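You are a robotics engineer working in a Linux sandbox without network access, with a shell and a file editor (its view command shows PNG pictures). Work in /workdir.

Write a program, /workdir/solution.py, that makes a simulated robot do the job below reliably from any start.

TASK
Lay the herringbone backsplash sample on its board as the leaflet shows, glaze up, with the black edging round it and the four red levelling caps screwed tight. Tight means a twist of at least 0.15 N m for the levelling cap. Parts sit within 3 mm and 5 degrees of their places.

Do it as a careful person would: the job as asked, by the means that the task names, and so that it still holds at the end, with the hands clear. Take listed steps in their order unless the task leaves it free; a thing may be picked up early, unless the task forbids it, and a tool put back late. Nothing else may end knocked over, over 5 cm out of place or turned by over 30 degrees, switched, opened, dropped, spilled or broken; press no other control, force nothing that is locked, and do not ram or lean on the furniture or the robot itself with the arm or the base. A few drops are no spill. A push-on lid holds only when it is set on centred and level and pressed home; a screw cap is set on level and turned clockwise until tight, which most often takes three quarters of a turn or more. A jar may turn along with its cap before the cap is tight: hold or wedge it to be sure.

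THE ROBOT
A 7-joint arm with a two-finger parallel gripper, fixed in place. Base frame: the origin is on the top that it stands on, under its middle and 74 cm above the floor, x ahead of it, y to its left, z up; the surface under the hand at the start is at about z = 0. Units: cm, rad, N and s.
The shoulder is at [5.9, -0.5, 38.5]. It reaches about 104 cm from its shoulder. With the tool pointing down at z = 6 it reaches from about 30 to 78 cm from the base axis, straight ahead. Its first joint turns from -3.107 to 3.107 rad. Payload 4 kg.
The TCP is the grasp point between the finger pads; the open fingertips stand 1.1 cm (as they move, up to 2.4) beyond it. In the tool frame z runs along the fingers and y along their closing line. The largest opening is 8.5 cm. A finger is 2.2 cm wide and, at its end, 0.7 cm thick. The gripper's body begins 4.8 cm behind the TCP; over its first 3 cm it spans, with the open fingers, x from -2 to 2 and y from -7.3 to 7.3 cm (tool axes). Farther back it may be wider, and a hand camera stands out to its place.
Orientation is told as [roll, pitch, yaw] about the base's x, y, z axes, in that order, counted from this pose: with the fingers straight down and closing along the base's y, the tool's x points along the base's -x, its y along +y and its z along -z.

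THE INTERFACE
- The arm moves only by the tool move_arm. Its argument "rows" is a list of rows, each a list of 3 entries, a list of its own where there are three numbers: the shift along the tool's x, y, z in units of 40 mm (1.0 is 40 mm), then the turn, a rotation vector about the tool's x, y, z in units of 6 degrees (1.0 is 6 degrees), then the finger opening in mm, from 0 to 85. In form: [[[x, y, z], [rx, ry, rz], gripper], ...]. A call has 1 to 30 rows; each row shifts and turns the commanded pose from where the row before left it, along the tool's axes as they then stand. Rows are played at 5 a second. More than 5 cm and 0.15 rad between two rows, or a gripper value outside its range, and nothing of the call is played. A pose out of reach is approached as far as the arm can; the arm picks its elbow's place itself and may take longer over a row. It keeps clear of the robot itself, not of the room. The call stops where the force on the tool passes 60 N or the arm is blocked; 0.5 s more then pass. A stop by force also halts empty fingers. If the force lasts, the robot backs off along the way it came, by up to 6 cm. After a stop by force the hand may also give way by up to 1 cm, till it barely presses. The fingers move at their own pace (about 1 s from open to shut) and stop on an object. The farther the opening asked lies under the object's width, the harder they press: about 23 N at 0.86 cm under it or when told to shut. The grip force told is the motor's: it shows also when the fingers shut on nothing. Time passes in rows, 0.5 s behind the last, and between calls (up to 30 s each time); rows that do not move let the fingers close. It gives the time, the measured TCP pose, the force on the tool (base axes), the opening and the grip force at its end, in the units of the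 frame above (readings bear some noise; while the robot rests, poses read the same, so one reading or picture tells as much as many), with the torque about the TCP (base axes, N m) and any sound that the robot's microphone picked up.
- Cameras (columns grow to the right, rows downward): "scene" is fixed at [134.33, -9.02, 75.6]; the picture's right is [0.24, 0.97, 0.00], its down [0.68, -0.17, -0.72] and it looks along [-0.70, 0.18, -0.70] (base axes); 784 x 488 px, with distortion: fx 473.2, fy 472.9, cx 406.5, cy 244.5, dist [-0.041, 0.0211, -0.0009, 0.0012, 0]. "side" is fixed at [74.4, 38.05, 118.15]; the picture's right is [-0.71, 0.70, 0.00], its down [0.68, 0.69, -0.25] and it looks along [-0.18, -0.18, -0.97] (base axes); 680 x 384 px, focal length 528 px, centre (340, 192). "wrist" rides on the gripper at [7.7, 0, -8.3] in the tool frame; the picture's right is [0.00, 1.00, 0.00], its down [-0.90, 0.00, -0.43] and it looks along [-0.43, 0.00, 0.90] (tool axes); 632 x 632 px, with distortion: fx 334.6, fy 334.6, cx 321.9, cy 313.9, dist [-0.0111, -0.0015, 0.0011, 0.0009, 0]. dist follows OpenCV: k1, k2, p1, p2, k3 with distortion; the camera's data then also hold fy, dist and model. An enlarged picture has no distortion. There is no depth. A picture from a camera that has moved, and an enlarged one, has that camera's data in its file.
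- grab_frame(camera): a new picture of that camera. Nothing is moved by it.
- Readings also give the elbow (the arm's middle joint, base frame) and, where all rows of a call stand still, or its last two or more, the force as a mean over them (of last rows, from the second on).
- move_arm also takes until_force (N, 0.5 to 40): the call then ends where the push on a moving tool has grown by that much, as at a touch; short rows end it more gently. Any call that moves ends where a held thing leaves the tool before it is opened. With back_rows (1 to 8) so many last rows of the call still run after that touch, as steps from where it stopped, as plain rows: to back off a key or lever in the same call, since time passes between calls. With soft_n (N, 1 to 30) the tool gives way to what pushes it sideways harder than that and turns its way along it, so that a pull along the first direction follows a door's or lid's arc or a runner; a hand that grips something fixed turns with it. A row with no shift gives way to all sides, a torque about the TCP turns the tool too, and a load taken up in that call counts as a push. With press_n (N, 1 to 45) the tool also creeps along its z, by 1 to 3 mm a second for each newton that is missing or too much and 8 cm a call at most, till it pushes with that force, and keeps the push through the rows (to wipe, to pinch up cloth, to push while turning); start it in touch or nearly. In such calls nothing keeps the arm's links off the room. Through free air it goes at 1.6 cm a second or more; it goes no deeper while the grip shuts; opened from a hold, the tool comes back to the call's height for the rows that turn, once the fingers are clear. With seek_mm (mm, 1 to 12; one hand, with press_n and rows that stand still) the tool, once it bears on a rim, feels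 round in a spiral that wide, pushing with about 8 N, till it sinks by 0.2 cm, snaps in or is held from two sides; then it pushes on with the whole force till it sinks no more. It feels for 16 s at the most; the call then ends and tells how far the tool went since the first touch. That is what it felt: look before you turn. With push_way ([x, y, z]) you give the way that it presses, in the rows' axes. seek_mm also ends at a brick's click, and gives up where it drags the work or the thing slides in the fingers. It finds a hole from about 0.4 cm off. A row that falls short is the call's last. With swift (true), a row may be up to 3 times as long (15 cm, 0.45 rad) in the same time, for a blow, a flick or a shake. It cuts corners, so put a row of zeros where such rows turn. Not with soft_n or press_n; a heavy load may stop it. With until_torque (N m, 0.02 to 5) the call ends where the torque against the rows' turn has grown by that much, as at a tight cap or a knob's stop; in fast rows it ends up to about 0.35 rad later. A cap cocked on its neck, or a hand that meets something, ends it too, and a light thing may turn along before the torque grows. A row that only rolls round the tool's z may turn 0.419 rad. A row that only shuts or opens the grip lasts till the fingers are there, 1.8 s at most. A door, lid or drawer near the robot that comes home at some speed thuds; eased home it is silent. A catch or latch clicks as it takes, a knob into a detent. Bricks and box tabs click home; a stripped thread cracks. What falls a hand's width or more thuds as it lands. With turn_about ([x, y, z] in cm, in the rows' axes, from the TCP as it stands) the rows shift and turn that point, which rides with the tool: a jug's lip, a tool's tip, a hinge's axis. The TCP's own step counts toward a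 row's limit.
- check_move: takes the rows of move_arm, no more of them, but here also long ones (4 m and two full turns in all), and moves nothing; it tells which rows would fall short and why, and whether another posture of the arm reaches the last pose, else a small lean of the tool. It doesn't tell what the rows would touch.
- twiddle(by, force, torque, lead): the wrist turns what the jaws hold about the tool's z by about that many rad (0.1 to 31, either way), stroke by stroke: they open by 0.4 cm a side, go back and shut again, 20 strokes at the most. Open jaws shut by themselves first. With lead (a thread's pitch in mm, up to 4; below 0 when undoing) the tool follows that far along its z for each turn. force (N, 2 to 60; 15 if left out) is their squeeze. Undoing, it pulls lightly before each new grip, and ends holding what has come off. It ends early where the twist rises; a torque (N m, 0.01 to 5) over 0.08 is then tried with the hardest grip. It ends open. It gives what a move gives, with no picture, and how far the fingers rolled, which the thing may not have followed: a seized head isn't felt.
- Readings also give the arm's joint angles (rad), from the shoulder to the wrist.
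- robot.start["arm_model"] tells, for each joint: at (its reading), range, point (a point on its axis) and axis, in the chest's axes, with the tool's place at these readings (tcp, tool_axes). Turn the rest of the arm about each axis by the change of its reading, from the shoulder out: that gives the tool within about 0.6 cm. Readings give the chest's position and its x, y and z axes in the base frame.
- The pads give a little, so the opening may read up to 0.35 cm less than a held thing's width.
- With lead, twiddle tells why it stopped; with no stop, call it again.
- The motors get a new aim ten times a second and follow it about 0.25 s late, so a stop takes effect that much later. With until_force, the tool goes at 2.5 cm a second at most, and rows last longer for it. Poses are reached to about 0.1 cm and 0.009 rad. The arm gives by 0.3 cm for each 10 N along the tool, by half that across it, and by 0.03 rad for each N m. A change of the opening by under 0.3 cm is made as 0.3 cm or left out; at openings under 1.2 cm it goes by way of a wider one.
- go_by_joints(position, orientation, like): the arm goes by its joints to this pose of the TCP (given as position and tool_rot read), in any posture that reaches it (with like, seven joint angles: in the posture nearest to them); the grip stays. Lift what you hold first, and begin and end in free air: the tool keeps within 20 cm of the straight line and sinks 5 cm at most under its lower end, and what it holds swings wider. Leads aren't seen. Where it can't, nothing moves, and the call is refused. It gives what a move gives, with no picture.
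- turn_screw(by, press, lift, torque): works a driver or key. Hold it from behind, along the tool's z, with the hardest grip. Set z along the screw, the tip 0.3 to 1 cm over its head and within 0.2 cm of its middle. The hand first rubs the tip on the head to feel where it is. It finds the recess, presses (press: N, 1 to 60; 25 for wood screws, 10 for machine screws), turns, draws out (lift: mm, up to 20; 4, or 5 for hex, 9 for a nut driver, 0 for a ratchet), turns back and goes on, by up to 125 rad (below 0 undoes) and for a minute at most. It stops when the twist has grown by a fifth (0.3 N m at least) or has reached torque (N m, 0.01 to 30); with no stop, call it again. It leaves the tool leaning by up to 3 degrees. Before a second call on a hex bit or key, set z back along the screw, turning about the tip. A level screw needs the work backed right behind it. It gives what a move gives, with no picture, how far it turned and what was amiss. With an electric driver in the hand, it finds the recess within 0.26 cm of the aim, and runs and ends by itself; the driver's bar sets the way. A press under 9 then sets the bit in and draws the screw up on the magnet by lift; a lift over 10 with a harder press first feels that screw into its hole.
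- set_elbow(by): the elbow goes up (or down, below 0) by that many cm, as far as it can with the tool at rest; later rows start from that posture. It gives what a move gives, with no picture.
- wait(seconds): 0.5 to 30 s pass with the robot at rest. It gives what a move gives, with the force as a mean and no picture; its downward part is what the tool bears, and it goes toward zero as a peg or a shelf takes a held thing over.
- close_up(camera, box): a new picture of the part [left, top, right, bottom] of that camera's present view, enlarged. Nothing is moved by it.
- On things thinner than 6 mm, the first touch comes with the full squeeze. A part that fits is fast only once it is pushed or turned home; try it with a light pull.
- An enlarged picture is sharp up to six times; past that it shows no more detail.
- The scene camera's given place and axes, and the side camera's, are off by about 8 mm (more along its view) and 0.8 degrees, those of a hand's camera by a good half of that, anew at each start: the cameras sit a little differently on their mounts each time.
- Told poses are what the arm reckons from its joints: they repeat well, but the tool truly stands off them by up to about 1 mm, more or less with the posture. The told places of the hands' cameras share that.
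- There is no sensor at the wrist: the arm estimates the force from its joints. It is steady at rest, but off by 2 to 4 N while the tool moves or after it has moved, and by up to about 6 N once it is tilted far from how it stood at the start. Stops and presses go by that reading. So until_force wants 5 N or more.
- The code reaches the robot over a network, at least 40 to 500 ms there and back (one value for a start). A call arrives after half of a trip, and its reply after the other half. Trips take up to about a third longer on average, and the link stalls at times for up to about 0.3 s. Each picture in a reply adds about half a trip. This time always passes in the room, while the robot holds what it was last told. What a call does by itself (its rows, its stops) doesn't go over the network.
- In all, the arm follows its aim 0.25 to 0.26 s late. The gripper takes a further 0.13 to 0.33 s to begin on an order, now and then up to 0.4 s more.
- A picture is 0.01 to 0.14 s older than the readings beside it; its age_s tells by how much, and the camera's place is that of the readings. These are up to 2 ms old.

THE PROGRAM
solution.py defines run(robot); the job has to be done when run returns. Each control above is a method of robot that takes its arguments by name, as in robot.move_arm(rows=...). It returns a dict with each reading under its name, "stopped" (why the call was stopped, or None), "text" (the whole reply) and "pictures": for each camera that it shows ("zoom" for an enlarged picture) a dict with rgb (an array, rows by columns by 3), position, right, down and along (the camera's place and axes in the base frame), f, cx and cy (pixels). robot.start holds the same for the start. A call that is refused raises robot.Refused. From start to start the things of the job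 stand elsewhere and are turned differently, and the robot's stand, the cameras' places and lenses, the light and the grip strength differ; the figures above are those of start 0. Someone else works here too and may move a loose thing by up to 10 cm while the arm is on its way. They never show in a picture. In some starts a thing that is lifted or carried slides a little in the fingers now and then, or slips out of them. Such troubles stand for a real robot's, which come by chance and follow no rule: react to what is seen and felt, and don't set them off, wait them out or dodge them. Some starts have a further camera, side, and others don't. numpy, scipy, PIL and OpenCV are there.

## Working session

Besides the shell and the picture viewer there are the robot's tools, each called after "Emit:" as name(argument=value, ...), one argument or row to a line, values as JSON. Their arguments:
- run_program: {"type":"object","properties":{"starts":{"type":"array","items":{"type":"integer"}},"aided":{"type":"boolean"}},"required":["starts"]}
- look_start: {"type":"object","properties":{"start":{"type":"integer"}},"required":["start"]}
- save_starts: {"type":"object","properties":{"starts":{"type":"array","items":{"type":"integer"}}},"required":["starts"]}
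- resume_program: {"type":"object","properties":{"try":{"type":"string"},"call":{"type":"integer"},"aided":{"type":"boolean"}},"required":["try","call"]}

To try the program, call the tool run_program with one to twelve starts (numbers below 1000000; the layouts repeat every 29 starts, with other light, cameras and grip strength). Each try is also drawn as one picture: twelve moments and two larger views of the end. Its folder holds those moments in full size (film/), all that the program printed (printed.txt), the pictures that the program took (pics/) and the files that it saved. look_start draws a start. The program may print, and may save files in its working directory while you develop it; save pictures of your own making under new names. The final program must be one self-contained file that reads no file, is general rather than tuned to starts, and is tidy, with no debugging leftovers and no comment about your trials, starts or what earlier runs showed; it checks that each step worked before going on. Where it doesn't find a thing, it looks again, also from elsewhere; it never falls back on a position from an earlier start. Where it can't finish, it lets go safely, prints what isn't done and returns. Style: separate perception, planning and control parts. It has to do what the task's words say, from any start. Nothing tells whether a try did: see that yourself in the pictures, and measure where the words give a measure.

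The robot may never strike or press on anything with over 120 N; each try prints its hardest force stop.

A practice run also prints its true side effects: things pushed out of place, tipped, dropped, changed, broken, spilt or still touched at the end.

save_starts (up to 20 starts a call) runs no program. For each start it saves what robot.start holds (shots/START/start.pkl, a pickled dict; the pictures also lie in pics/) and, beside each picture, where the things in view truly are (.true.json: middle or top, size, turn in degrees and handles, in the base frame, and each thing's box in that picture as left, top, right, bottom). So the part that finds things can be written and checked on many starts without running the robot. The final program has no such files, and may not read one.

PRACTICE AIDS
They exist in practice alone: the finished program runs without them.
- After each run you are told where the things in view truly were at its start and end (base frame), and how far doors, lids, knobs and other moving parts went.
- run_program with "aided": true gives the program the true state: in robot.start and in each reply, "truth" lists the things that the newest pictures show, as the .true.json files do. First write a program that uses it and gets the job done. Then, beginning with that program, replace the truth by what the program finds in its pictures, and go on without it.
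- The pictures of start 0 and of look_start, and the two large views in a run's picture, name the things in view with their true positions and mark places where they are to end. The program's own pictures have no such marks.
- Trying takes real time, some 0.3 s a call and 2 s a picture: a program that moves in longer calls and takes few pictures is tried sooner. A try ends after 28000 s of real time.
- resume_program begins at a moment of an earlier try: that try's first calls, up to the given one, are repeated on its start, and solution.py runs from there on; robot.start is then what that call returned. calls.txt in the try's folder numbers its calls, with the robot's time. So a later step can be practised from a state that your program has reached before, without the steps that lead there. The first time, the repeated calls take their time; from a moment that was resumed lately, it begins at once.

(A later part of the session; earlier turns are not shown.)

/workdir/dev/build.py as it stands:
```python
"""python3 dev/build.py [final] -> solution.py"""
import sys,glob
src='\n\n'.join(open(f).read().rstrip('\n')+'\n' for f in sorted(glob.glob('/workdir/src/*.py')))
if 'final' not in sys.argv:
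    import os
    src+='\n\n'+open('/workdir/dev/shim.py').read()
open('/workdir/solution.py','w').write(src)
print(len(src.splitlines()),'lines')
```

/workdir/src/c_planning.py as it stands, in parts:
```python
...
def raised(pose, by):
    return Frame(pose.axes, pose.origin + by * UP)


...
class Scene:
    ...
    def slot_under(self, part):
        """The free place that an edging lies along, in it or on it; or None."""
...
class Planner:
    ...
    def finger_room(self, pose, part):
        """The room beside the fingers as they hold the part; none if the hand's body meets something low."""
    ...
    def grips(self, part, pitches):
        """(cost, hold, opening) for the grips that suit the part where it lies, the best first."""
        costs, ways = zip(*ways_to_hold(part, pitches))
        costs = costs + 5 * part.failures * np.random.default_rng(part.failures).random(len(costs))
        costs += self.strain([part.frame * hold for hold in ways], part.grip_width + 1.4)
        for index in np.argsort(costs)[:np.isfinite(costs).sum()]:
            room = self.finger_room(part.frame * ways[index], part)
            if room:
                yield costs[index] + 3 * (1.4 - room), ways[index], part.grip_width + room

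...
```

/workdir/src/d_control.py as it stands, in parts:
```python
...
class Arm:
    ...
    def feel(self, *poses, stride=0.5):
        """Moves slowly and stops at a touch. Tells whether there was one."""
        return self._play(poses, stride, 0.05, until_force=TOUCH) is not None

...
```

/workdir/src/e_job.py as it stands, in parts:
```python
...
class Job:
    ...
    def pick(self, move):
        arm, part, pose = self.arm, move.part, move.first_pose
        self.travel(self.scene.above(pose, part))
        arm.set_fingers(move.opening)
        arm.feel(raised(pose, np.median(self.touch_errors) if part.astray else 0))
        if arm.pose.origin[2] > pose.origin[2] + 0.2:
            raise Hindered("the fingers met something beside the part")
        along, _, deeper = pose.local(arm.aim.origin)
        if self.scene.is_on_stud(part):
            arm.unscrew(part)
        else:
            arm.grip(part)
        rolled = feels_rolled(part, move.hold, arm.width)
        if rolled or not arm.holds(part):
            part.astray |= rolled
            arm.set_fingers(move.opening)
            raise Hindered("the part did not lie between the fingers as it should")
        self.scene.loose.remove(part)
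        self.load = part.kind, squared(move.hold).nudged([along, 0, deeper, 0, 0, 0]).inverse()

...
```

```bash
cd /workdir && cat runs/052_start2908/log.txt | cut -c1-220 | tail -40; cat runs/052_start2908/printed.txt | tail -30
```

```text
#1 move_ t805 <56.96 -1.71 7.81 h-0.80 p0.00 r-0.20> F[1.0, 0.9, 0.3] M0.14 w2.21 q3 0.05 q7 -0.92  
#2 move_ t806 <56.93 -1.67 7.85 h-0.80 p0.00 r-0.20> F[1.3, 0.2, 0.4] M0.08 w2.21 q3 0.05 q7 -0.92  
  truth white tile [54.1, -4.7, 2.1] y135.0 t0; short black edging [56.4, -2.0, 2.5] y45.0 t71;
#3 pic wrist w2.21
#4 move_ t809 <57.12 -1.65 4.84 h-0.79 p-0.00 r-0.20> F[1.5, 1.5, 4.7] M0.31 w2.21 q3 0.06 q7 -0.92  
#5 move_ t811 <57.07 -1.67 4.80 h-0.79 p-0.00 r-0.20> F[1.1, 1.0, 4.7] M0.24 w1.43 q3 0.06 q7 -0.93  
#6 move_ t812 <57.08 -1.66 6.64 h-0.79 p-0.00 r-0.20> F[0.2, 0.0, -1.1] M0.01 w1.43 q3 0.06 q7 -0.92  
inward is tool y 1.0
roll 0.2 tips [2.73 2.27] w 1.43 (80, [1.6, 3.2]) lifted w 1.43 (80, [3.4, 5.1])
```

```bash
cd /workdir && python3 - <<'E'
import re
p='src/e_job.py'; s=open(p).read()
old="""        arm.feel(raised(pose, np.median(self.touch_errors) if part.astray else 0))
"""
new="""        arm.feel(raised(pose, -0.4 if self.scene.slot_under(part) else 0))  # in a slot, as deep as the rim allows
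"""
assert old in s; open(p,'w').write(s.replace(old,new))
p='src/c_planning.py'; s=open(p).read()
old="""        for index in np.argsort(costs)[:np.isfinite(costs).sum()]:
            room = self.finger_room(part.frame * ways[index], part)
            if room:
"""
new="""        most = 0.6 if self.scene.slot_under(part) else np.inf  # so that the outer finger comes down on the rim
        for index in np.argsort(costs)[:np.isfinite(costs).sum()]:
            room = min(self.finger_room(part.frame * ways[index], part), most)
            if room:
"""
assert old in s; open(p,'w').write(s.replace(old,new))
E
cp dev/extra_drop.py dev/extra.py; python3 dev/build.py
```

```text
2462 lines
```

Emit:
resume_program(
  try="050_start2908",
  call=439,
)

```text
start 2908: the program ran to its end; ended at 1087 s after 158 calls; force stops 0; side effects: none; picture: runs/054_start2908/film.png
truly, at the start (base frame, cm): tile sample board middle [45.8, -11.6, 2.1], turned 45.0 degrees; white half tile middle [90.9, 18.8, 0.5], turned -135.0 degrees; white tile middle [40.2, -40.2, 0.5], turned 55.0 degrees; white tile middle [7.8, -46.7, 0.5], turned 166.0 degrees; white tile middle [32.5, -35.1, 0.5], turned 24.0 degrees; white tile middle [27.3, -46.7, 0.5], turned 147.0 degrees; white half tile middle [64.5, 0.8, 0.5], turned 48.0 degrees; green tile middle [28.3, -27.1, 0.5], turned 47.0 degrees; green half tile middle [56.5, 8.1, 0.5], turned 33.0 degrees; green tile middle [13.9, -35.4, 0.5], turned -117.0 degrees; green tile middle [20.9, -18.5, 0.5], turned 115.0 degrees; green half tile middle [71.2, -10.9, 0.5], turned -171.0 degrees; green tile middle [2.9, -26.2, 0.5], turned -5.0 degrees; short black edging middle [76.4, 10.0, 0.8], turned 46.0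 degrees; short black edging middle [76.7, 14.3, 0.8], turned 45.0 degrees; long black edging middle [75.5, 21.9, 0.8], turned 42.0 degrees
truly, at the end (base frame, cm): tile sample board middle [45.8, -11.6, 2.1], turned 45.0 degrees; white half tile middle [40.7, -6.4, 2.1], turned 135.0 degrees; white tile middle [54.1, -4.7, 2.1], turned 135.0 degrees; white tile middle [54.1, -12.3, 2.1], turned 135.0 degrees; white tile middle [38.8, -12.2, 2.1], turned -46.0 degrees; white tile middle [38.8, -19.8, 2.1], turned 134.0 degrees; white half tile middle [52.1, -18.0, 2.1], turned 44.0 degrees; green tile middle [46.4, -16.1, 2.1], turned -136.0 degrees; green half tile middle [33.1, -14.0, 2.1], turned -44.0 degrees; green tile middle [46.3, -23.7, 2.1], turned 45.0 degrees; green tile middle [46.5, -8.4, 2.1], turned -135.0 degrees; green half tile middle [59.8, -10.4, 2.1], turned 134.0 degrees; green tile middle [46.5, -0.8, 2.1], turned 45.0 degrees; short black edging middle [36.1, -22.2, 2.4], turned 45.0 degrees; short black edging middle [56.6, -1.9, 2.4], turned 44.0 degrees; long black edging middle [38.2, -3.8, 2.4], turned 135.0 degrees
Not done: levelling cap at (-8.1, 5.4) on the board
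Not done: levelling cap at (8.1, 5.4) on the board
Not done: levelling cap at (-8.1, -5.4) on the board
Not done: levelling cap at (8.1, -5.4) on the board
```

```bash
cd /workdir && grep -v "^ *#" runs/054_start2908/log.txt | cut -c1-200 | tail -70; grep -n "^ *#" runs/054_start2908/log.txt | sed -n 62,80p | cut -c1-170
```

```text
 > carry  SHIFT short edging(56.66 -1.98 1.60|134.6)* hold<2.10 -0.39 3.36 h-3.14 p-0.00 r-0.16> o2.3 -> (62.66 2.02 0.00|134.6) c83.2
  > pick  SHIFT short edging(56.66 -1.98 1.60|134.6)* hold<2.10 -0.39 3.36 h-3.14 p-0.00 r-0.16> o2.3 -> (62.66 2.02 0.00|134.6) c83.2
  > hover  SHIFT short edging(56.66 -1.98 1.60|134.6)* hold<2.10 -0.39 3.36 h-3.14 p-0.00 r-0.16> o2.3 -> (62.66 2.02 0.00|134.6) c83.2
  > set_down  SHIFT short edging(56.66 -1.98 1.60|134.6)* hold<2.10 -0.39 3.36 h-3.14 p-0.00 r-0.16> o2.3 -> (62.66 2.02 0.00|134.6) c83.2
  ! set_down the part slipped out
  > put_back  short edging(56.66 -1.98 1.60|134.6)*
 ! carry the part slipped out
 > trace  short edging(62.68 2.10 1.60|0.0)* <61.21 3.61 5.06 h-0.79 p-0.00 r-0.00>
  = find_stray  -> None 
  = find_stray  -> (61.89 1.48 0.00|134.6) 
  > measure_roll  short edging(61.89 1.48 0.00|134.6)*
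  = measure_roll -> 1.571 
 = trace -> True [1.4s]
 = next_move  -> SHIFT short edging(61.89 1.48 0.00|134.6)* hold<1.50 -0.83 3.05 h-3.14 p-0.00 r-0.35> o3.1 -> (71.64 13.24 0.61|134.6 lean1.050) c68.0 
 > carry  SHIFT short edging(61.89 1.48 0.00|134.6)* hold<1.50 -0.83 3.05 h-3.14 p-0.00 r-0.35> o3.1 -> (71.64 13.24 0.61|134.6 lean1.050) c68.0
  > pick  SHIFT short edging(61.89 1.48 0.00|134.6)* hold<1.50 -0.83 3.05 h-3.14 p-0.00 r-0.35> o3.1 -> (71.64 13.24 0.61|134.6 lean1.050) c68.0
  > hover  SHIFT short edging(61.89 1.48 0.00|134.6)* hold<1.50 -0.83 3.05 h-3.14 p-0.00 r-0.35> o3.1 -> (71.64 13.24 0.61|134.6 lean1.050) c68.0
  > set_down  SHIFT short edging(61.89 1.48 0.00|134.6)* hold<1.50 -0.83 3.05 h-3.14 p-0.00 r-0.35> o3.1 -> (71.64 13.24 0.61|134.6 lean1.050) c68.0
 > trace  short edging(71.64 13.24 0.61|134.6 lean1.050)* <67.85 11.61 2.89 h-0.79 p-0.00 r0.70>
  > straighten 
  = find_stray  -> (71.14 12.66 0.00|134.2) 
  > measure_roll  short edging(71.14 12.66 0.00|134.2)*
  = measure_roll -> 0.000 
  > update  view122
 = trace -> True 
 = next_move  -> LAY short edging(71.14 12.66 0.00|134.2) hold<0.00 0.00 2.77 h-3.14 p-0.00 r0.00> o2.8 -> (56.59 -1.98 1.60|134.6) c1.7 
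 > carry  LAY short edging(71.14 12.66 0.00|134.2) hold<0.00 0.00 2.77 h-3.14 p-0.00 r0.00> o2.8 -> (56.59 -1.98 1.60|134.6) c1.7
  > pick  LAY short edging(71.14 12.66 0.00|134.2) hold<0.00 0.00 2.77 h-3.14 p-0.00 r0.00> o2.8 -> (56.59 -1.98 1.60|134.6) c1.7
  > hover  LAY short edging(71.14 12.66 0.00|134.2) hold<0.00 0.00 2.77 h-3.14 p-0.00 r0.00> o2.8 -> (56.59 -1.98 1.60|134.6) c1.7
    = fit_board view137 (46.53 -12.28 0.00|44.6) 0.500 -> Fit(46.53 -12.28 0.00|44.6) s0.00/0.00 
   = board_is_at  -> True 
  > set_down  LAY short edging(71.14 12.66 0.00|134.2) hold<0.00 0.00 2.77 h-3.14 p-0.00 r0.00> o2.8 -> (56.59 -1.98 1.60|134.6) c1.7
  > check  short edging(56.59 -1.98 1.60|134.6) short edging at (14.4, 0.2) on the board
   > touch  short edging(56.59 -1.98 1.60|134.6) short edging at (14.4, 0.2) on the board -0.330
   = touch -> -0.047 
   > touch  short edging(56.59 -1.98 1.60|134.6) short edging at (14.4, 0.2) on the board 0.330
   = touch -> -0.027 
> inspect 
 > follow_board 
  = fit_board view153 (46.53 -12.28 0.00|44.6) 0.500 -> Fit(46.48 -12.28 0.00|44.6) s1.00/0.80 
  = fit_board view153 (46.48 -12.28 0.00|44.6) 0.200 -> Fit(46.48 -12.28 0.00|44.6) s1.00/0.80 
 = follow_board -> view153 
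  = fit_resting view153 white tile (38.83 -19.90 1.60|134.5) 0.500 -> Fit(38.78 -19.85 1.60|134.4) s1.00/0.89 
 = is_in_place view153 white tile(38.83 -19.90 1.60|134.5) -> True 
  = fit_resting view153 white tile (54.17 -12.39 1.60|134.5) 0.500 -> Fit(54.11 -12.31 1.60|135.2) s1.00/1.00 
 = is_in_place view153 white tile(54.17 -12.39 1.60|134.5) -> True 
  = fit_resting view153 white half tile (52.21 -18.10 1.60|44.5) 0.500 -> Fit(52.18 -18.02 1.60|43.9) s1.00/1.00 
 = is_in_place view153 white half tile(52.21 -18.10 1.60|44.5) -> True 
  = fit_resting view153 white tile (38.90 -12.26 1.60|134.5) 0.500 -> Fit(38.84 -12.24 1.60|134.4) s1.00/1.00 
 = is_in_place view153 white tile(38.90 -12.26 1.60|134.5) -> True 
  = fit_resting view153 white tile (54.23 -4.75 1.60|134.5) 0.500 -> Fit(54.15 -4.73 1.60|134.4) s1.00/1.00 
 = is_in_place view153 white tile(54.23 -4.75 1.60|134.5) -> True 
  = fit_resting view153 white half tile (40.85 -6.55 1.60|44.5) 0.500 -> Fit(40.74 -6.44 1.60|45.4) s1.00/1.00 
 = is_in_place view153 white half tile(40.85 -6.55 1.60|44.5) -> True 
  = fit_resting view153 green tile (46.44 -23.78 1.60|44.5) 0.500 -> Fit(46.36 -23.80 1.60|44.8) s1.00/1.00 
 = is_in_place view153 green tile(46.44 -23.78 1.60|44.5) -> True 
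  = fit_resting view153 green tile (46.50 -16.15 1.60|44.5) 0.500 -> Fit(46.43 -16.10 1.60|44.3) s1.00/1.00 
 = is_in_place view153 green tile(46.50 -16.15 1.60|44.5) -> True 
  = fit_resting view153 green half tile (59.91 -10.53 1.60|44.5) 0.500 -> Fit(59.92 -10.44 1.60|44.2) s1.00/1.00 
 = is_in_place view153 green half tile(59.91 -10.53 1.60|44.5) -> True 
  = fit_resting view153 green tile (46.56 -8.51 1.60|44.5) 0.500 -> Fit(46.51 -8.47 1.60|44.8) s1.00/1.00 
 = is_in_place view153 green tile(46.56 -8.51 1.60|44.5) -> True 
  = fit_resting view153 green tile (46.63 -0.87 1.60|44.5) 0.500 -> Fit(46.54 -0.80 1.60|45.1) s1.00/1.00 
 = is_in_place view153 green tile(46.63 -0.87 1.60|44.5) -> True 
  = fit_resting view153 green half tile (33.15 -14.13 1.60|44.5) 0.500 -> Fit(33.09 -14.08 1.60|45.7) s1.00/1.00 
 = is_in_place view153 green half tile(33.15 -14.13 1.60|44.5) -> True 
 = is_in_place view153 long edging(38.29 -3.95 1.60|44.5) -> True 
 = is_in_place view153 short edging(36.08 -22.30 1.60|134.5) -> True 
 = is_in_place view153 short edging(56.61 -2.04 1.60|134.5) -> True 
> withdraw 
101:  #62 pic wrist w8.51
102:  #63 move_ t923 <58.19 -1.36 24.13 h0.41 p-0.00 r-0.00> F[0.2, 1.8, 1.5] M0.07 w8.51 q3 0.12 q7 0.50  
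103:  #64 pic wrist w8.51
109:   #65 move_ t928 <55.52 -0.24 8.41 h-0.80 p0.00 r-0.16> F[0.3, 0.4, -2.5] M0.17 w8.51 q3 0.44 q7 -0.57  
110:   #66 move_ t930 <55.49 -0.20 8.45 h-0.79 p-0.00 r-0.16> F[0.2, 0.7, -2.7] M0.11 w2.27 q3 0.44 q7 -0.57  
111:   #67 move_ t933 <55.50 -0.20 4.82 h-0.79 p-0.00 r-0.16> F[-0.3, 0.3, 0.0] M0.09 w2.27 q3 0.42 q7 -0.56 stopped in row 8: the force on the tool changed by as much as
112:   #68 move_ t935 <55.41 -0.29 5.00 h-0.79 p-0.00 r-0.16> F[-2.8, -0.5, 3.6] M0.17 w1.15 q3 0.42 q7 -0.56  
113:   #69 move_ t937 <55.39 -0.31 5.05 h-0.79 p-0.00 r-0.16> F[-0.4, 0.4, -1.0] M0.09 w2.32 q3 0.42 q7 -0.56  
117:  #70 move_ t938 <55.51 -0.15 7.76 h-0.79 p-0.00 r-0.16> F[-0.8, 0.1, -0.7] M0.00 w2.32 q3 0.44 q7 -0.57  
118:  #71 move_ t940 <57.75 -3.01 24.09 h-0.79 p-0.00 r-0.00> F[-0.3, 2.5, 0.2] M0.07 w2.32 q3 0.44 q7 -0.48  
119:  #72 set_e t942 <57.80 -3.06 24.13 h-0.79 p-0.00 r-0.00> F[-1.4, 2.0, 0.3] M0.22 w2.32 q3 0.28 q7 -0.57  
120:  #73 move_ t944 <57.80 -3.05 24.17 h-0.79 p-0.00 r-0.00> F[-1.1, 2.6, -0.1] M0.22 w8.51 q3 0.28 q7 -0.57  
121:  #74 pic wrist w8.51
122:  #75 move_ t947 <58.18 -1.49 24.31 h0.41 p0.00 r-0.00> F[-2.0, 2.9, -1.3] M0.01 w8.51 q3 -0.04 q7 0.42  
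123:  #76 pic wrist w8.51
129:   #77 move_ t953 <55.40 -0.22 8.40 h-0.79 p-0.00 r-0.16> F[-1.1, 1.7, -0.1] M0.27 w8.51 q3 0.33 q7 -0.67  
130:   #78 move_ t955 <55.39 -0.21 8.45 h-0.80 p-0.00 r-0.16> F[-1.0, 2.5, 0.2] M0.25 w2.27 q3 0.33 q7 -0.68  
131:   #79 move_ t957 <55.49 -0.20 4.79 h-0.80 p-0.00 r-0.16> F[-0.3, 2.8, 5.2] M0.19 w2.27 q3 0.31 q7 -0.67  
132:   #80 move_ t959 <55.47 -0.25 4.80 h-0.80 p-0.00 r-0.16> F[0.0, 0.6, 5.5] M0.25 w1.40 q3 0.31 q7 -0.67  
```

```bash
cd /workdir && rm -f dev/extra.py && python3 dev/build.py && cp -r src src_054; cat dev/judge.py; cat dev/brief.py
```

```text
2462 lines
# usage: judge.py file ; file lines: "start: board x y yaw; W x y z yaw; ..." pasted from the truth at the end
from lib import *
K={'W':WHITE,'G':GREEN,'w':WHITE_HALF,'g':GREEN_HALF,'S':SHORT_EDGING,'L':LONG_EDGING}
for line in open(sys.argv[1]):
    if not line.strip(): continue
    name,rest=line.split(':'); items=[x.split() for x in rest.split(';')]
    bx,by,ba=map(float,items[0][1:]); board=Frame.level(bx,by,0,np.radians(ba))*Frame.level(*-RIM_MIDDLE)
    used=set(); worst=(0,''); wa=0; wz=0
    for k,x,y,z,a in items[1:]:
        kind=K[k]; p=np.array([float(x),float(y)]); a=np.radians(float(a))+(QUARTER if kind.shape=='edging' else 0)
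        d,pl=min(((np.linalg.norm(place_frame(board,q).origin[:2]-p),q) for q in PLACES if q.kind is kind),key=lambda t:t[0]); used.add(pl)
        worst=max(worst,(d,kind.name)); wa=max(wa,np.degrees(np.abs(wrap(a-place_frame(board,pl).angle+kind.turns)).min())); wz=max(wz,abs(float(z)-(BED+kind.height/2)))
    print(name,'places',len(used),'worst %.1f mm (%s), %.0f deg, dz %.1f mm'%(worst[0]*10,worst[1],wa,wz*10))
"""condensed log of runs"""
import sys,re
for run in [a for a in sys.argv[1:] if a[0]!="-"]:
    L=open(f'/workdir/runs/{run}/log.txt').read().split('\n'); out=[]; n='0'; t='0'; last=None
    for l in L:
        s=l.strip(); m=re.match(r'#(\d+) \w+ t(\d+)',s)
        if m: n,t=m[1],m[2]
        if s.startswith('> lay'): out.append('\n#%s t%s %s:'%(n,t,re.sub(r' on the board|levelling ','',s[6:]).strip()))
        elif s.startswith('> slide'): out.append('S')
        elif s.startswith('> carry'): out.append('L' if ' LAY ' in s else 'M')
        elif s.startswith('> nudge'): out.append('NUDGE#'+n)
        elif s.startswith('> sweep'): out.append('SWEEP')
        elif s.startswith('> trace'): out.append('TRACE#'+n)
        elif s.startswith('> put_back'): out.append('PUTBACK')
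        elif s.startswith('= touch'): out.append(s.split('->')[1].strip()[:5])
        elif s.startswith('= twist'): out.append('tw'+s.split('->')[1].strip()[:4])
        elif s.startswith('!'):
            msg=s.split(' ',2)[2]
            if msg!=last: out.append('!#%s[%s]'%(n,msg[:70]))
            last=msg; continue
        elif s.startswith(('gone','new','moved')) and (s[0]!='m'): out.append('{'+s.split('|')[0]+')}')
        elif s.startswith('= is_in_place') and s.endswith('False'): out.append('DOUBT(%s)'%s[14:].split('|')[0])
        elif s.startswith('= board_is_at') and s.endswith('False'): out.append('BOARD?')
        elif s.startswith('= find_stray'): out.append('stray'+s.split('->')[1])
        elif s.startswith('= calibrate'): out.append('cal'+s.split('->')[1])
        elif 'left the tool' in s: out.append('SLIP#'+n)
        if s.startswith('>'): last=None
    txt=' '.join(out)
    rows=txt.split('\n')
    if '-a' not in sys.argv: rows=[r for i,r in enumerate(rows) if i==0 or not re.fullmatch(r'#\d+ t\d+ [^:]*: ([SM] )*L( -?0\.[01]\d*)+ ?',r)]
    print('==',run,'t'+t,'\n'.join(r[:900] for r in rows))
```

Emit:
run_program(
  starts=[3017,3018,3019,3020,3021,3022],
)

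```text
start 3017: the program ran to its end; ended at 1368 s after 530 calls; force stops 0; side effects: none; picture: runs/055_start3017/film.png
truly, at the start (base frame, cm): tile sample board middle [55.8, 21.4, 2.1], turned 139.0 degrees; white half tile middle [28.9, 65.1, 0.5], turned 120.0 degrees; white tile middle [83.5, 16.3, 0.5], turned -143.0 degrees; white tile middle [97.7, 2.1, 0.5], turned 47.0 degrees; white tile middle [77.4, 7.4, 0.5], turned 134.0 degrees; white tile middle [86.0, -1.4, 0.5], turned 136.0 degrees; white half tile middle [46.1, 42.1, 0.5], turned 140.0 degrees; green tile middle [71.5, -0.3, 0.5], turned 120.0 degrees; green half tile middle [40.0, 35.7, 0.5], turned 126.0 degrees; green tile middle [83.0, -11.2, 0.5], turned 120.0 degrees; green tile middle [61.6, -14.9, 0.5], turned -98.0 degrees; green half tile middle [32.8, 31.2, 0.5], turned 105.0 degrees; green tile middle [71.4, -24.1, 0.5], turned -84.0 degrees; short black edging middle [26.4, 40.9, 0.8], turned 140.0 degrees; short black edging middle [29.8, 50.8, 0.8], turned 135.0 degrees; long black edging middle [26.7, 54.0, 0.8], turned 135.0 degrees
truly, at the end (base frame, cm): tile sample board middle [55.8, 21.4, 2.1], turned 139.0 degrees; white half tile middle [51.0, 16.1, 2.1], turned 138.0 degrees; white tile middle [56.9, 14.5, 2.1], turned -131.0 degrees; white tile middle [48.3, 29.2, 2.1], turned 49.0 degrees; white tile middle [64.5, 15.0, 2.1], turned -131.0 degrees; white tile middle [55.9, 29.7, 2.1], turned -131.0 degrees; white half tile middle [61.8, 28.2, 2.1], turned 139.0 degrees; green tile middle [67.8, 22.8, 2.1], turned 139.0 degrees; green half tile middle [53.6, 35.3, 2.1], turned 138.0 degrees; green tile middle [45.0,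 21.4, 2.1], turned 139.0 degrees; green tile middle [52.7, 21.9, 2.1], turned -41.0 degrees; green half tile middle [59.2, 8.9, 2.1], turned 48.0 degrees; green tile middle [60.2, 22.4, 2.1], turned -42.0 degrees; short black edging middle [67.1, 12.4, 2.4], turned 139.0 degrees; short black edging middle [45.4, 31.5, 2.4], turned 139.0 degrees; long black edging middle [48.6, 13.3, 2.4], turned 49.0 degrees

start 3018: the program ran to its end; ended at 1271 s after 449 calls; force stops 0; side effects: none; picture: runs/055_start3018/film.png
truly, at the start (base frame, cm): tile sample board middle [50.0, -20.5, 2.1], turned 96.0 degrees; white half tile middle [67.5, 9.4, 0.5], turned -156.0 degrees; white tile middle [66.2, -46.2, 0.5], turned 100.0 degrees; white tile middle [64.3, -59.8, 0.5], turned 100.0 degrees; white tile middle [55.6, -46.1, 0.5], turned 83.0 degrees; white tile middle [56.7, -62.4, 0.5], turned 86.0 degrees; white half tile middle [40.9, 9.6, 0.5], turned 7.0 degrees; green tile middle [48.4, -45.7, 0.5], turned 90.0 degrees; green half tile middle [31.5, 12.0, 0.5], turned 38.0 degrees; green tile middle [41.9, -60.9, 0.5], turned 95.0 degrees; green tile middle [39.5, -45.5, 0.5], turned 121.0 degrees; green half tile middle [30.5, 0.7, 0.5], turned 124.0 degrees; green tile middle [24.9, -59.4, 0.5], turned -104.0 degrees; short black edging middle [52.0, 15.3, 0.8], turned 90.0 degrees; short black edging middle [48.6, 23.2, 0.8], turned 88.0 degrees; long black edging middle [50.6, 27.4, 0.8], turned -92.0 degrees
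truly, at the end (base frame, cm): tile sample board middle [50.1, -20.5, 2.1], turned 96.0 degrees; white half tile middle [42.9, -21.2, 2.1], turned -175.0 degrees; white tile middle [55.8, -14.5, 2.1], turned -174.0 degrees; white tile middle [49.9, -9.7, 2.1], turned -175.0 degrees; white tile middle [52.1, -31.2, 2.1], turned -174.0 degrees; white tile middle [46.2, -26.4, 2.1], turned -174.0 degrees; white half tile middle [59.1, -19.5, 2.1], turned 6.0 degrees; green tile middle [42.1, -13.2, 2.1], turned 96.0 degrees; green half tile middle [58.0, -8.8, 2.1], turned 7.0 degrees; green tile middle [53.9, -22.8, 2.1], turned 96.0 degrees; green tile middle [59.9, -27.6, 2.1], turned 96.0 degrees; green half tile middle [44.1, -31.9, 2.1], turned 95.0 degrees; green tile middle [48.0, -18.0, 2.1], turned -84.0 degrees; short black edging middle [52.2, -34.8, 2.4], turned 96.0 degrees; short black edging middle [49.3, -6.0, 2.4], turned 96.0 degrees; long black edging middle [39.3, -21.7, 2.4], turned -174.0 degrees

start 3019: the program ran to its end; ended at 1336 s after 504 calls; force stops 0; side effects: none; picture: runs/055_start3019/film.png
truly, at the start (base frame, cm): tile sample board middle [53.8, 18.4, 2.1], turned 135.0 degrees; white half tile middle [58.7, 38.9, 0.5], turned -51.0 degrees; white tile middle [80.5, 12.1, 0.5], turned 155.0 degrees; white tile middle [93.0, -1.0, 0.5], turned 40.0 degrees; white tile middle [77.2, 2.5, 0.5], turned 146.0 degrees; white tile middle [91.0, -14.0, 0.5], turned 134.0 degrees; white half tile middle [46.0, 40.2, 0.5], turned 108.0 degrees; green tile middle [67.0, -5.3, 0.5], turned 160.0 degrees; green half tile middle [13.4, 51.2, 0.5], turned 94.0 degrees; green tile middle [85.2, -23.7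, 0.5], turned -138.0 degrees; green tile middle [67.5, -27.3, 0.5], turned 156.0 degrees; green half tile middle [18.6, 28.0, 0.5], turned -50.0 degrees; green tile middle [78.6, -11.6, 0.5], turned 141.0 degrees; short black edging middle [30.6, 40.1, 0.8], turned 127.0 degrees; short black edging middle [28.0, 48.1, 0.8], turned 137.0 degrees; long black edging middle [23.1, 50.4, 0.8], turned 135.0 degrees
truly, at the end (base frame, cm): tile sample board middle [53.8, 18.5, 2.1], turned 135.0 degrees; white half tile middle [60.2, 24.9, 2.1], turned -45.0 degrees; white tile middle [54.5, 26.8, 2.1], turned -135.0 degrees; white tile middle [54.5, 11.5, 2.1], turned 44.0 degrees; white tile middle [62.0, 11.4, 2.1], turned -135.0 degrees; white tile middle [46.8, 26.8, 2.1], turned -136.0 degrees; white half tile middle [48.7, 13.4, 2.1], turned 135.0 degrees; green tile middle [58.3, 19.1, 2.1], turned 135.0 degrees; green half tile middle [52.5, 32.5, 2.1], turned 44.0 degrees; green tile middle [43.0, 19.1, 2.1], turned 134.0 degrees; green tile middle [66.0, 19.1, 2.1], turned 135.0 degrees; green half tile middle [56.4, 5.8, 2.1], turned -46.0 degrees; green tile middle [50.6, 19.1, 2.1], turned 135.0 degrees; short black edging middle [44.1, 29.2, 2.4], turned 135.0 degrees; short black edging middle [64.5, 8.7, 2.4], turned 135.0 degrees; long black edging middle [46.2, 10.8, 2.4], turned 45.0 degrees

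start 3020: the program ran to its end; ended at 1352 s after 490 calls; force stops 0; side effects: none; picture: runs/055_start3020/film.png
truly, at the start (base frame, cm): tile sample board middle [53.8, 18.4, 2.1], turned 135.0 degrees; white half tile middle [57.8, 38.5, 0.5], turned -111.0 degrees; white tile middle [83.5, 10.0, 0.5], turned -152.0 degrees; white tile middle [93.1, -0.5, 0.5], turned -39.0 degrees; white tile middle [74.4, 3.0, 0.5], turned 135.0 degrees; white tile middle [84.1, -10.2, 0.5], turned 157.0 degrees; white half tile middle [44.4, 45.1, 0.5], turned -89.0 degrees; green tile middle [70.8, -3.5, 0.5], turned 130.0 degrees; green half tile middle [36.0, 31.8, 0.5], turned 60.0 degrees; green tile middle [78.9, -25.6, 0.5], turned -96.0 degrees; green tile middle [66.0, -9.7, 0.5], turned 129.0 degrees; green half tile middle [9.2, 50.3, 0.5], turned 170.0 degrees; green tile middle [58.8, -22.9, 0.5], turned -51.0 degrees; short black edging middle [26.8, 42.3, 0.8], turned 132.0 degrees; short black edging middle [30.1, 52.2, 0.8], turned 133.0 degrees; long black edging middle [23.1, 50.4, 0.8], turned 135.0 degrees
truly, at the end (base frame, cm): tile sample board middle [53.8, 18.5, 2.1], turned 135.0 degrees; white half tile middle [60.2, 24.8, 2.1], turned -135.0 degrees; white tile middle [54.5, 26.7, 2.1], turned -135.0 degrees; white tile middle [54.5, 11.5, 2.1], turned 45.0 degrees; white tile middle [62.1, 11.5, 2.1], turned -135.0 degrees; white tile middle [46.8, 26.7, 2.1], turned -135.0 degrees; white half tile middle [48.7, 13.4, 2.1], turned -46.0 degrees; green tile middle [50.7, 19.1, 2.1], turned 135.0 degrees; green half tile middle [52.6, 32.5, 2.1], turned 45.0 degrees; green tile middle [43.1, 19.1, 2.1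], turned -45.0 degrees; green tile middle [58.2, 19.2, 2.1], turned 135.0 degrees; green half tile middle [56.4, 5.7, 2.1], turned -134.0 degrees; green tile middle [65.9, 19.1, 2.1], turned -45.0 degrees; short black edging middle [64.5, 8.8, 2.4], turned 135.0 degrees; short black edging middle [44.1, 29.2, 2.4], turned 135.0 degrees; long black edging middle [46.1, 10.8, 2.4], turned 45.0 degrees

start 3021: the program ran to its end; ended at 1153 s after 443 calls; force stops 0; side effects: none; picture: runs/055_start3021/film.png
truly, at the start (base frame, cm): tile sample board middle [46.7, 25.5, 2.1], turned 135.0 degrees; white half tile middle [34.5, 42.5, 0.5], turned 141.0 degrees; white tile middle [74.2, 17.5, 0.5], turned -69.0 degrees; white tile middle [88.4, 0.8, 0.5], turned -10.0 degrees; white tile middle [68.3, 10.8, 0.5], turned 139.0 degrees; white tile middle [73.2, -3.0, 0.5], turned -14.0 degrees; white half tile middle [57.0, 39.1, 0.5], turned 144.0 degrees; green tile middle [61.6, 6.5, 0.5], turned 128.0 degrees; green half tile middle [24.3, 39.6, 0.5], turned -154.0 degrees; green tile middle [53.8, -17.1, 0.5], turned -5.0 degrees; green tile middle [56.3, 0.4, 0.5], turned 137.0 degrees; green half tile middle [6.2, 36.1, 0.5], turned -138.0 degrees; green tile middle [68.5, -11.9, 0.5], turned 139.0 degrees; short black edging middle [22.6, 50.2, 0.8], turned 137.0 degrees; short black edging middle [20.1, 56.1, 0.8], turned 136.0 degrees; long black edging middle [6.8, 56.8, 0.8], turned 142.0 degrees
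truly, at the end (base frame, cm): tile sample board middle [46.7, 25.5, 2.1], turned 135.0 degrees; white half tile middle [41.7, 20.4, 2.1], turned 135.0 degrees; white tile middle [47.3, 18.5, 2.1], turned 46.0 degrees; white tile middle [39.7, 33.8, 2.1], turned 45.0 degrees; white tile middle [47.4, 33.8, 2.1], turned -136.0 degrees; white tile middle [55.0, 18.5, 2.1], turned 45.0 degrees; white half tile middle [53.1, 31.8, 2.1], turned 135.0 degrees; green tile middle [43.5, 26.1, 2.1], turned 135.0 degrees; green half tile middle [45.5, 39.5, 2.1], turned -136.0 degrees; green tile middle [58.9, 26.1, 2.1], turned -45.0 degrees; green tile middle [36.0, 26.2, 2.1], turned 135.0 degrees; green half tile middle [49.2, 12.9, 2.1], turned -136.0 degrees; green tile middle [51.2, 26.2, 2.1], turned 135.0 degrees; short black edging middle [57.4, 15.8, 2.4], turned 135.0 degrees; short black edging middle [37.0, 36.3, 2.4], turned 135.0 degrees; long black edging middle [39.0, 17.8, 2.4], turned 45.0 degrees

start 3022: the program ran to its end; ended at 1332 s after 472 calls; force stops 0; side effects: none; picture: runs/055_start3022/film.png
truly, at the start (base frame, cm): tile sample board middle [46.8, 24.6, 2.1], turned 141.0 degrees; white half tile middle [50.9, 46.5, 0.5], turned -42.0 degrees; white tile middle [78.4, 14.4, 0.5], turned -97.0 degrees; white tile middle [86.3, 2.6, 0.5], turned 95.0 degrees; white tile middle [67.1, 10.9, 0.5], turned 137.0 degrees; white tile middle [69.4, -2.4, 0.5], turned 45.0 degrees; white half tile middle [32.2, 48.3, 0.5], turned 137.0 degrees; green tile middle [61.1, 3.4, 0.5], turned 144.0 degrees; green half tile middle [24.8, 44.4, 0.5], turned 179.0 degrees; green tile middle [78.4, -13.0, 0.5], turned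 72.0 degrees; green tile middle [54.4, -6.0, 0.5], turned 30.0 degrees; green half tile middle [10.5, 35.7, 0.5], turned -83.0 degrees; green tile middle [53.8, -21.9, 0.5], turned -31.0 degrees; short black edging middle [21.9, 50.3, 0.8], turned 134.0 degrees; short black edging middle [19.4, 54.6, 0.8], turned 137.0 degrees; long black edging middle [17.6, 58.2, 0.8], turned 134.0 degrees
truly, at the end (base frame, cm): tile sample board middle [46.9, 24.7, 2.1], turned 140.0 degrees; white half tile middle [52.6, 31.7, 2.1], turned -39.0 degrees; white tile middle [48.1, 17.8, 2.1], turned -130.0 degrees; white tile middle [39.1, 32.3, 2.1], turned 50.0 degrees; white tile middle [46.7, 33.0, 2.1], turned -129.0 degrees; white tile middle [55.8, 18.5, 2.1], turned 51.0 degrees; white half tile middle [42.3, 19.2, 2.1], turned 140.0 degrees; green tile middle [51.3, 25.8, 2.1], turned 141.0 degrees; green half tile middle [50.6, 12.2, 2.1], turned 140.0 degrees; green tile middle [36.1, 24.3, 2.1], turned -40.0 degrees; green tile middle [43.6, 25.0, 2.1], turned -39.0 degrees; green half tile middle [44.3, 38.5, 2.1], turned -131.0 degrees; green tile middle [58.9, 26.5, 2.1], turned -39.0 degrees; short black edging middle [58.5, 16.1, 2.4], turned 140.0 degrees; short black edging middle [36.1, 34.4, 2.4], turned 141.0 degrees; long black edging middle [40.0, 16.3, 2.4], turned 51.0 degrees
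```

```bash
cd /workdir; python3 dev/brief.py 055_start3017 055_start3018 055_start3019 055_start3020 055_start3021 055_start3022 | cut -c1-420; cat runs/055_*/printed.txt
```

```text
== 055_start3017 t1368 SWEEP cal [[0.349, 0.517, 0.273, 0.0, -0.007, -0.001], (56.48 22.12 0.00|138.7), 193] [1.2s] 
#94 t184 white tile at (-5.4, 5.4): S {new white tile(77.23 7.66 -0.00)} {gone white tile(75.97 7.32 0.00)} L -0.01 
#124 t244 white tile at (10.8, 0.0): S {new white tile(76.14 10.56 -0.00)} {gone white tile(75.18 11.20 0.00)} L SLIP#148 !#148[a move was stopped: stopped in row 5: the held thing left the tool; th] PUTBACK !#149[a move was stopped: stopped in row 5: the held thing left the tool; th] TRACE#149 stray (76.27 10.58 -0.00|29.3) [2.7s] L -0.04 
#246 t452 green tile at (2.7, 2.7): L 0.335 !#264[the part does not sit in its place] TRACE#264 stray (52.86 21.64 1.81|139.1 lean0.074) [4.6s] NUDGE#269 0.375 0.015 
#417 t726 cap at (-8.1, 5.4): L twNone tw5.95 twNone tw0.01 -0.00 
#441 t875 cap at (8.1, 5.4): L twNone tw6.09 twNone tw0.00 0.009 
#465 t1029 cap at (-8.1, -5.4): L twNone tw6.28 twNone tw0.48 -0.00 
#489 t1184 cap at (8.1, -5.4): M L twNone tw6.28 twNone tw0.01 -0.00
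== 055_start3018 t1270 SWEEP cal [[-0.102, -0.144, -0.086, -0.01, -0.008, -0.001], (51.06 -20.35 -0.00|96.0), 192] 
#194 t380 green half tile at (10.8, -8.1): {new green half tile(30.55 0.64 -0.00)} {gone green half tile(30.58 0.77 -0.00)} L 0.000 
#348 t648 cap at (-8.1, 5.4): L twNone tw6.31 twNone tw0.00 -0.00 
#372 t803 cap at (8.1, 5.4): L twNone tw6.12 tw0.48 tw0.01 0.009 
#396 t956 cap at (-8.1, -5.4): L twNone tw5.96 tw0.01 tw0.01 0.009 
#421 t1112 cap at (8.1, -5.4): L twNone tw5.89 tw0.01 tw0.00 -0.00
== 055_start3019 t1336 SWEEP cal [[-0.218, 0.271, 0.26, -0.0, -0.011, 0.003], (54.42 19.28 0.00|135.1), 194] [1.1s] 
#201 t362 green half tile at (10.8, -8.1): L !#209[the fingers met something beside the part] {new green half tile(10.47 46.06 -0.00)} L 0.020 
#391 t671 cap at (-8.1, 5.4): L twNone tw6.14 twNone tw0.01 0.019 
#415 t825 cap at (8.1, 5.4): L twNone tw9.79 tw0.17 tw0.01 0.029 
#439 t996 cap at (-8.1, -5.4): L twNone tw5.79 tw0.57 tw0.00 0.009 
#463 t1150 cap at (8.1, -5.4): M L twNone tw6.30 tw0.01 tw0.01 0.029
== 055_start3020 t1351 SWEEP cal [[0.156, -0.02, 0.276, -0.003, 0.0, -0.002], (54.29 19.13 -0.00|135.0), 221] [1.2s] 
#374 t692 cap at (-8.1, 5.4): L twNone tw6.14 twNone tw0.00 0.029 
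#398 t839 cap at (8.1, 5.4): L twNone tw5.96 twNone tw0.01 0.019 
#422 t990 cap at (-8.1, -5.4): L twNone tw6.45 tw0.01 tw0.00 0.019 
#446 t1157 cap at (8.1, -5.4): M L twNone tw6.65 twNone tw0.00 0.019
== 055_start3021 t1153 SWEEP cal [[-0.182, 0.185, 0.004, 0.003, -0.0, 0.002], (47.29 26.10 0.00|134.9), 233] 
#313 t505 short edging at (14.4, 0.2): L -0.02 -0.04 DOUBT(view341 green tile(35.82 26.07 1.60) 
#342 t548 cap at (-8.1, 5.4): L twNone tw5.95 tw0.48 tw0.00 0.009 
#366 t696 cap at (8.1, 5.4): L twNone tw6.30 tw0.47 tw0.00 0.009 
#391 t848 cap at (-8.1, -5.4): L twNone tw6.40 tw0.03 tw0.00 0.019 
#415 t1004 cap at (8.1, -5.4): L twNone tw5.95 tw0.01 tw0.01 0.039
== 055_start3022 t1332 SWEEP cal [[-0.53, -0.159, -0.264, -0.001, 0.0, 0.011], (47.42 25.53 -0.00|140.5), 204] [1.1s] 
#360 t579 cap at (-8.1, 5.4): L twNone tw6.24 twNone tw0.34 0.019 
#384 t724 cap at (8.1, 5.4): L twNone tw5.95 twNone twNone tw1.37 twNone tw0.33 0.009 
#412 t927 cap at (-8.1, -5.4): L twNone tw5.79 twNone tw0.57 tw0.01 twNone tw0.29 0.019 
#439 t1125 cap at (8.1, -5.4): L twNone tw6.14 twNone twNone tw0.54 twNone tw0.01 0.039
```

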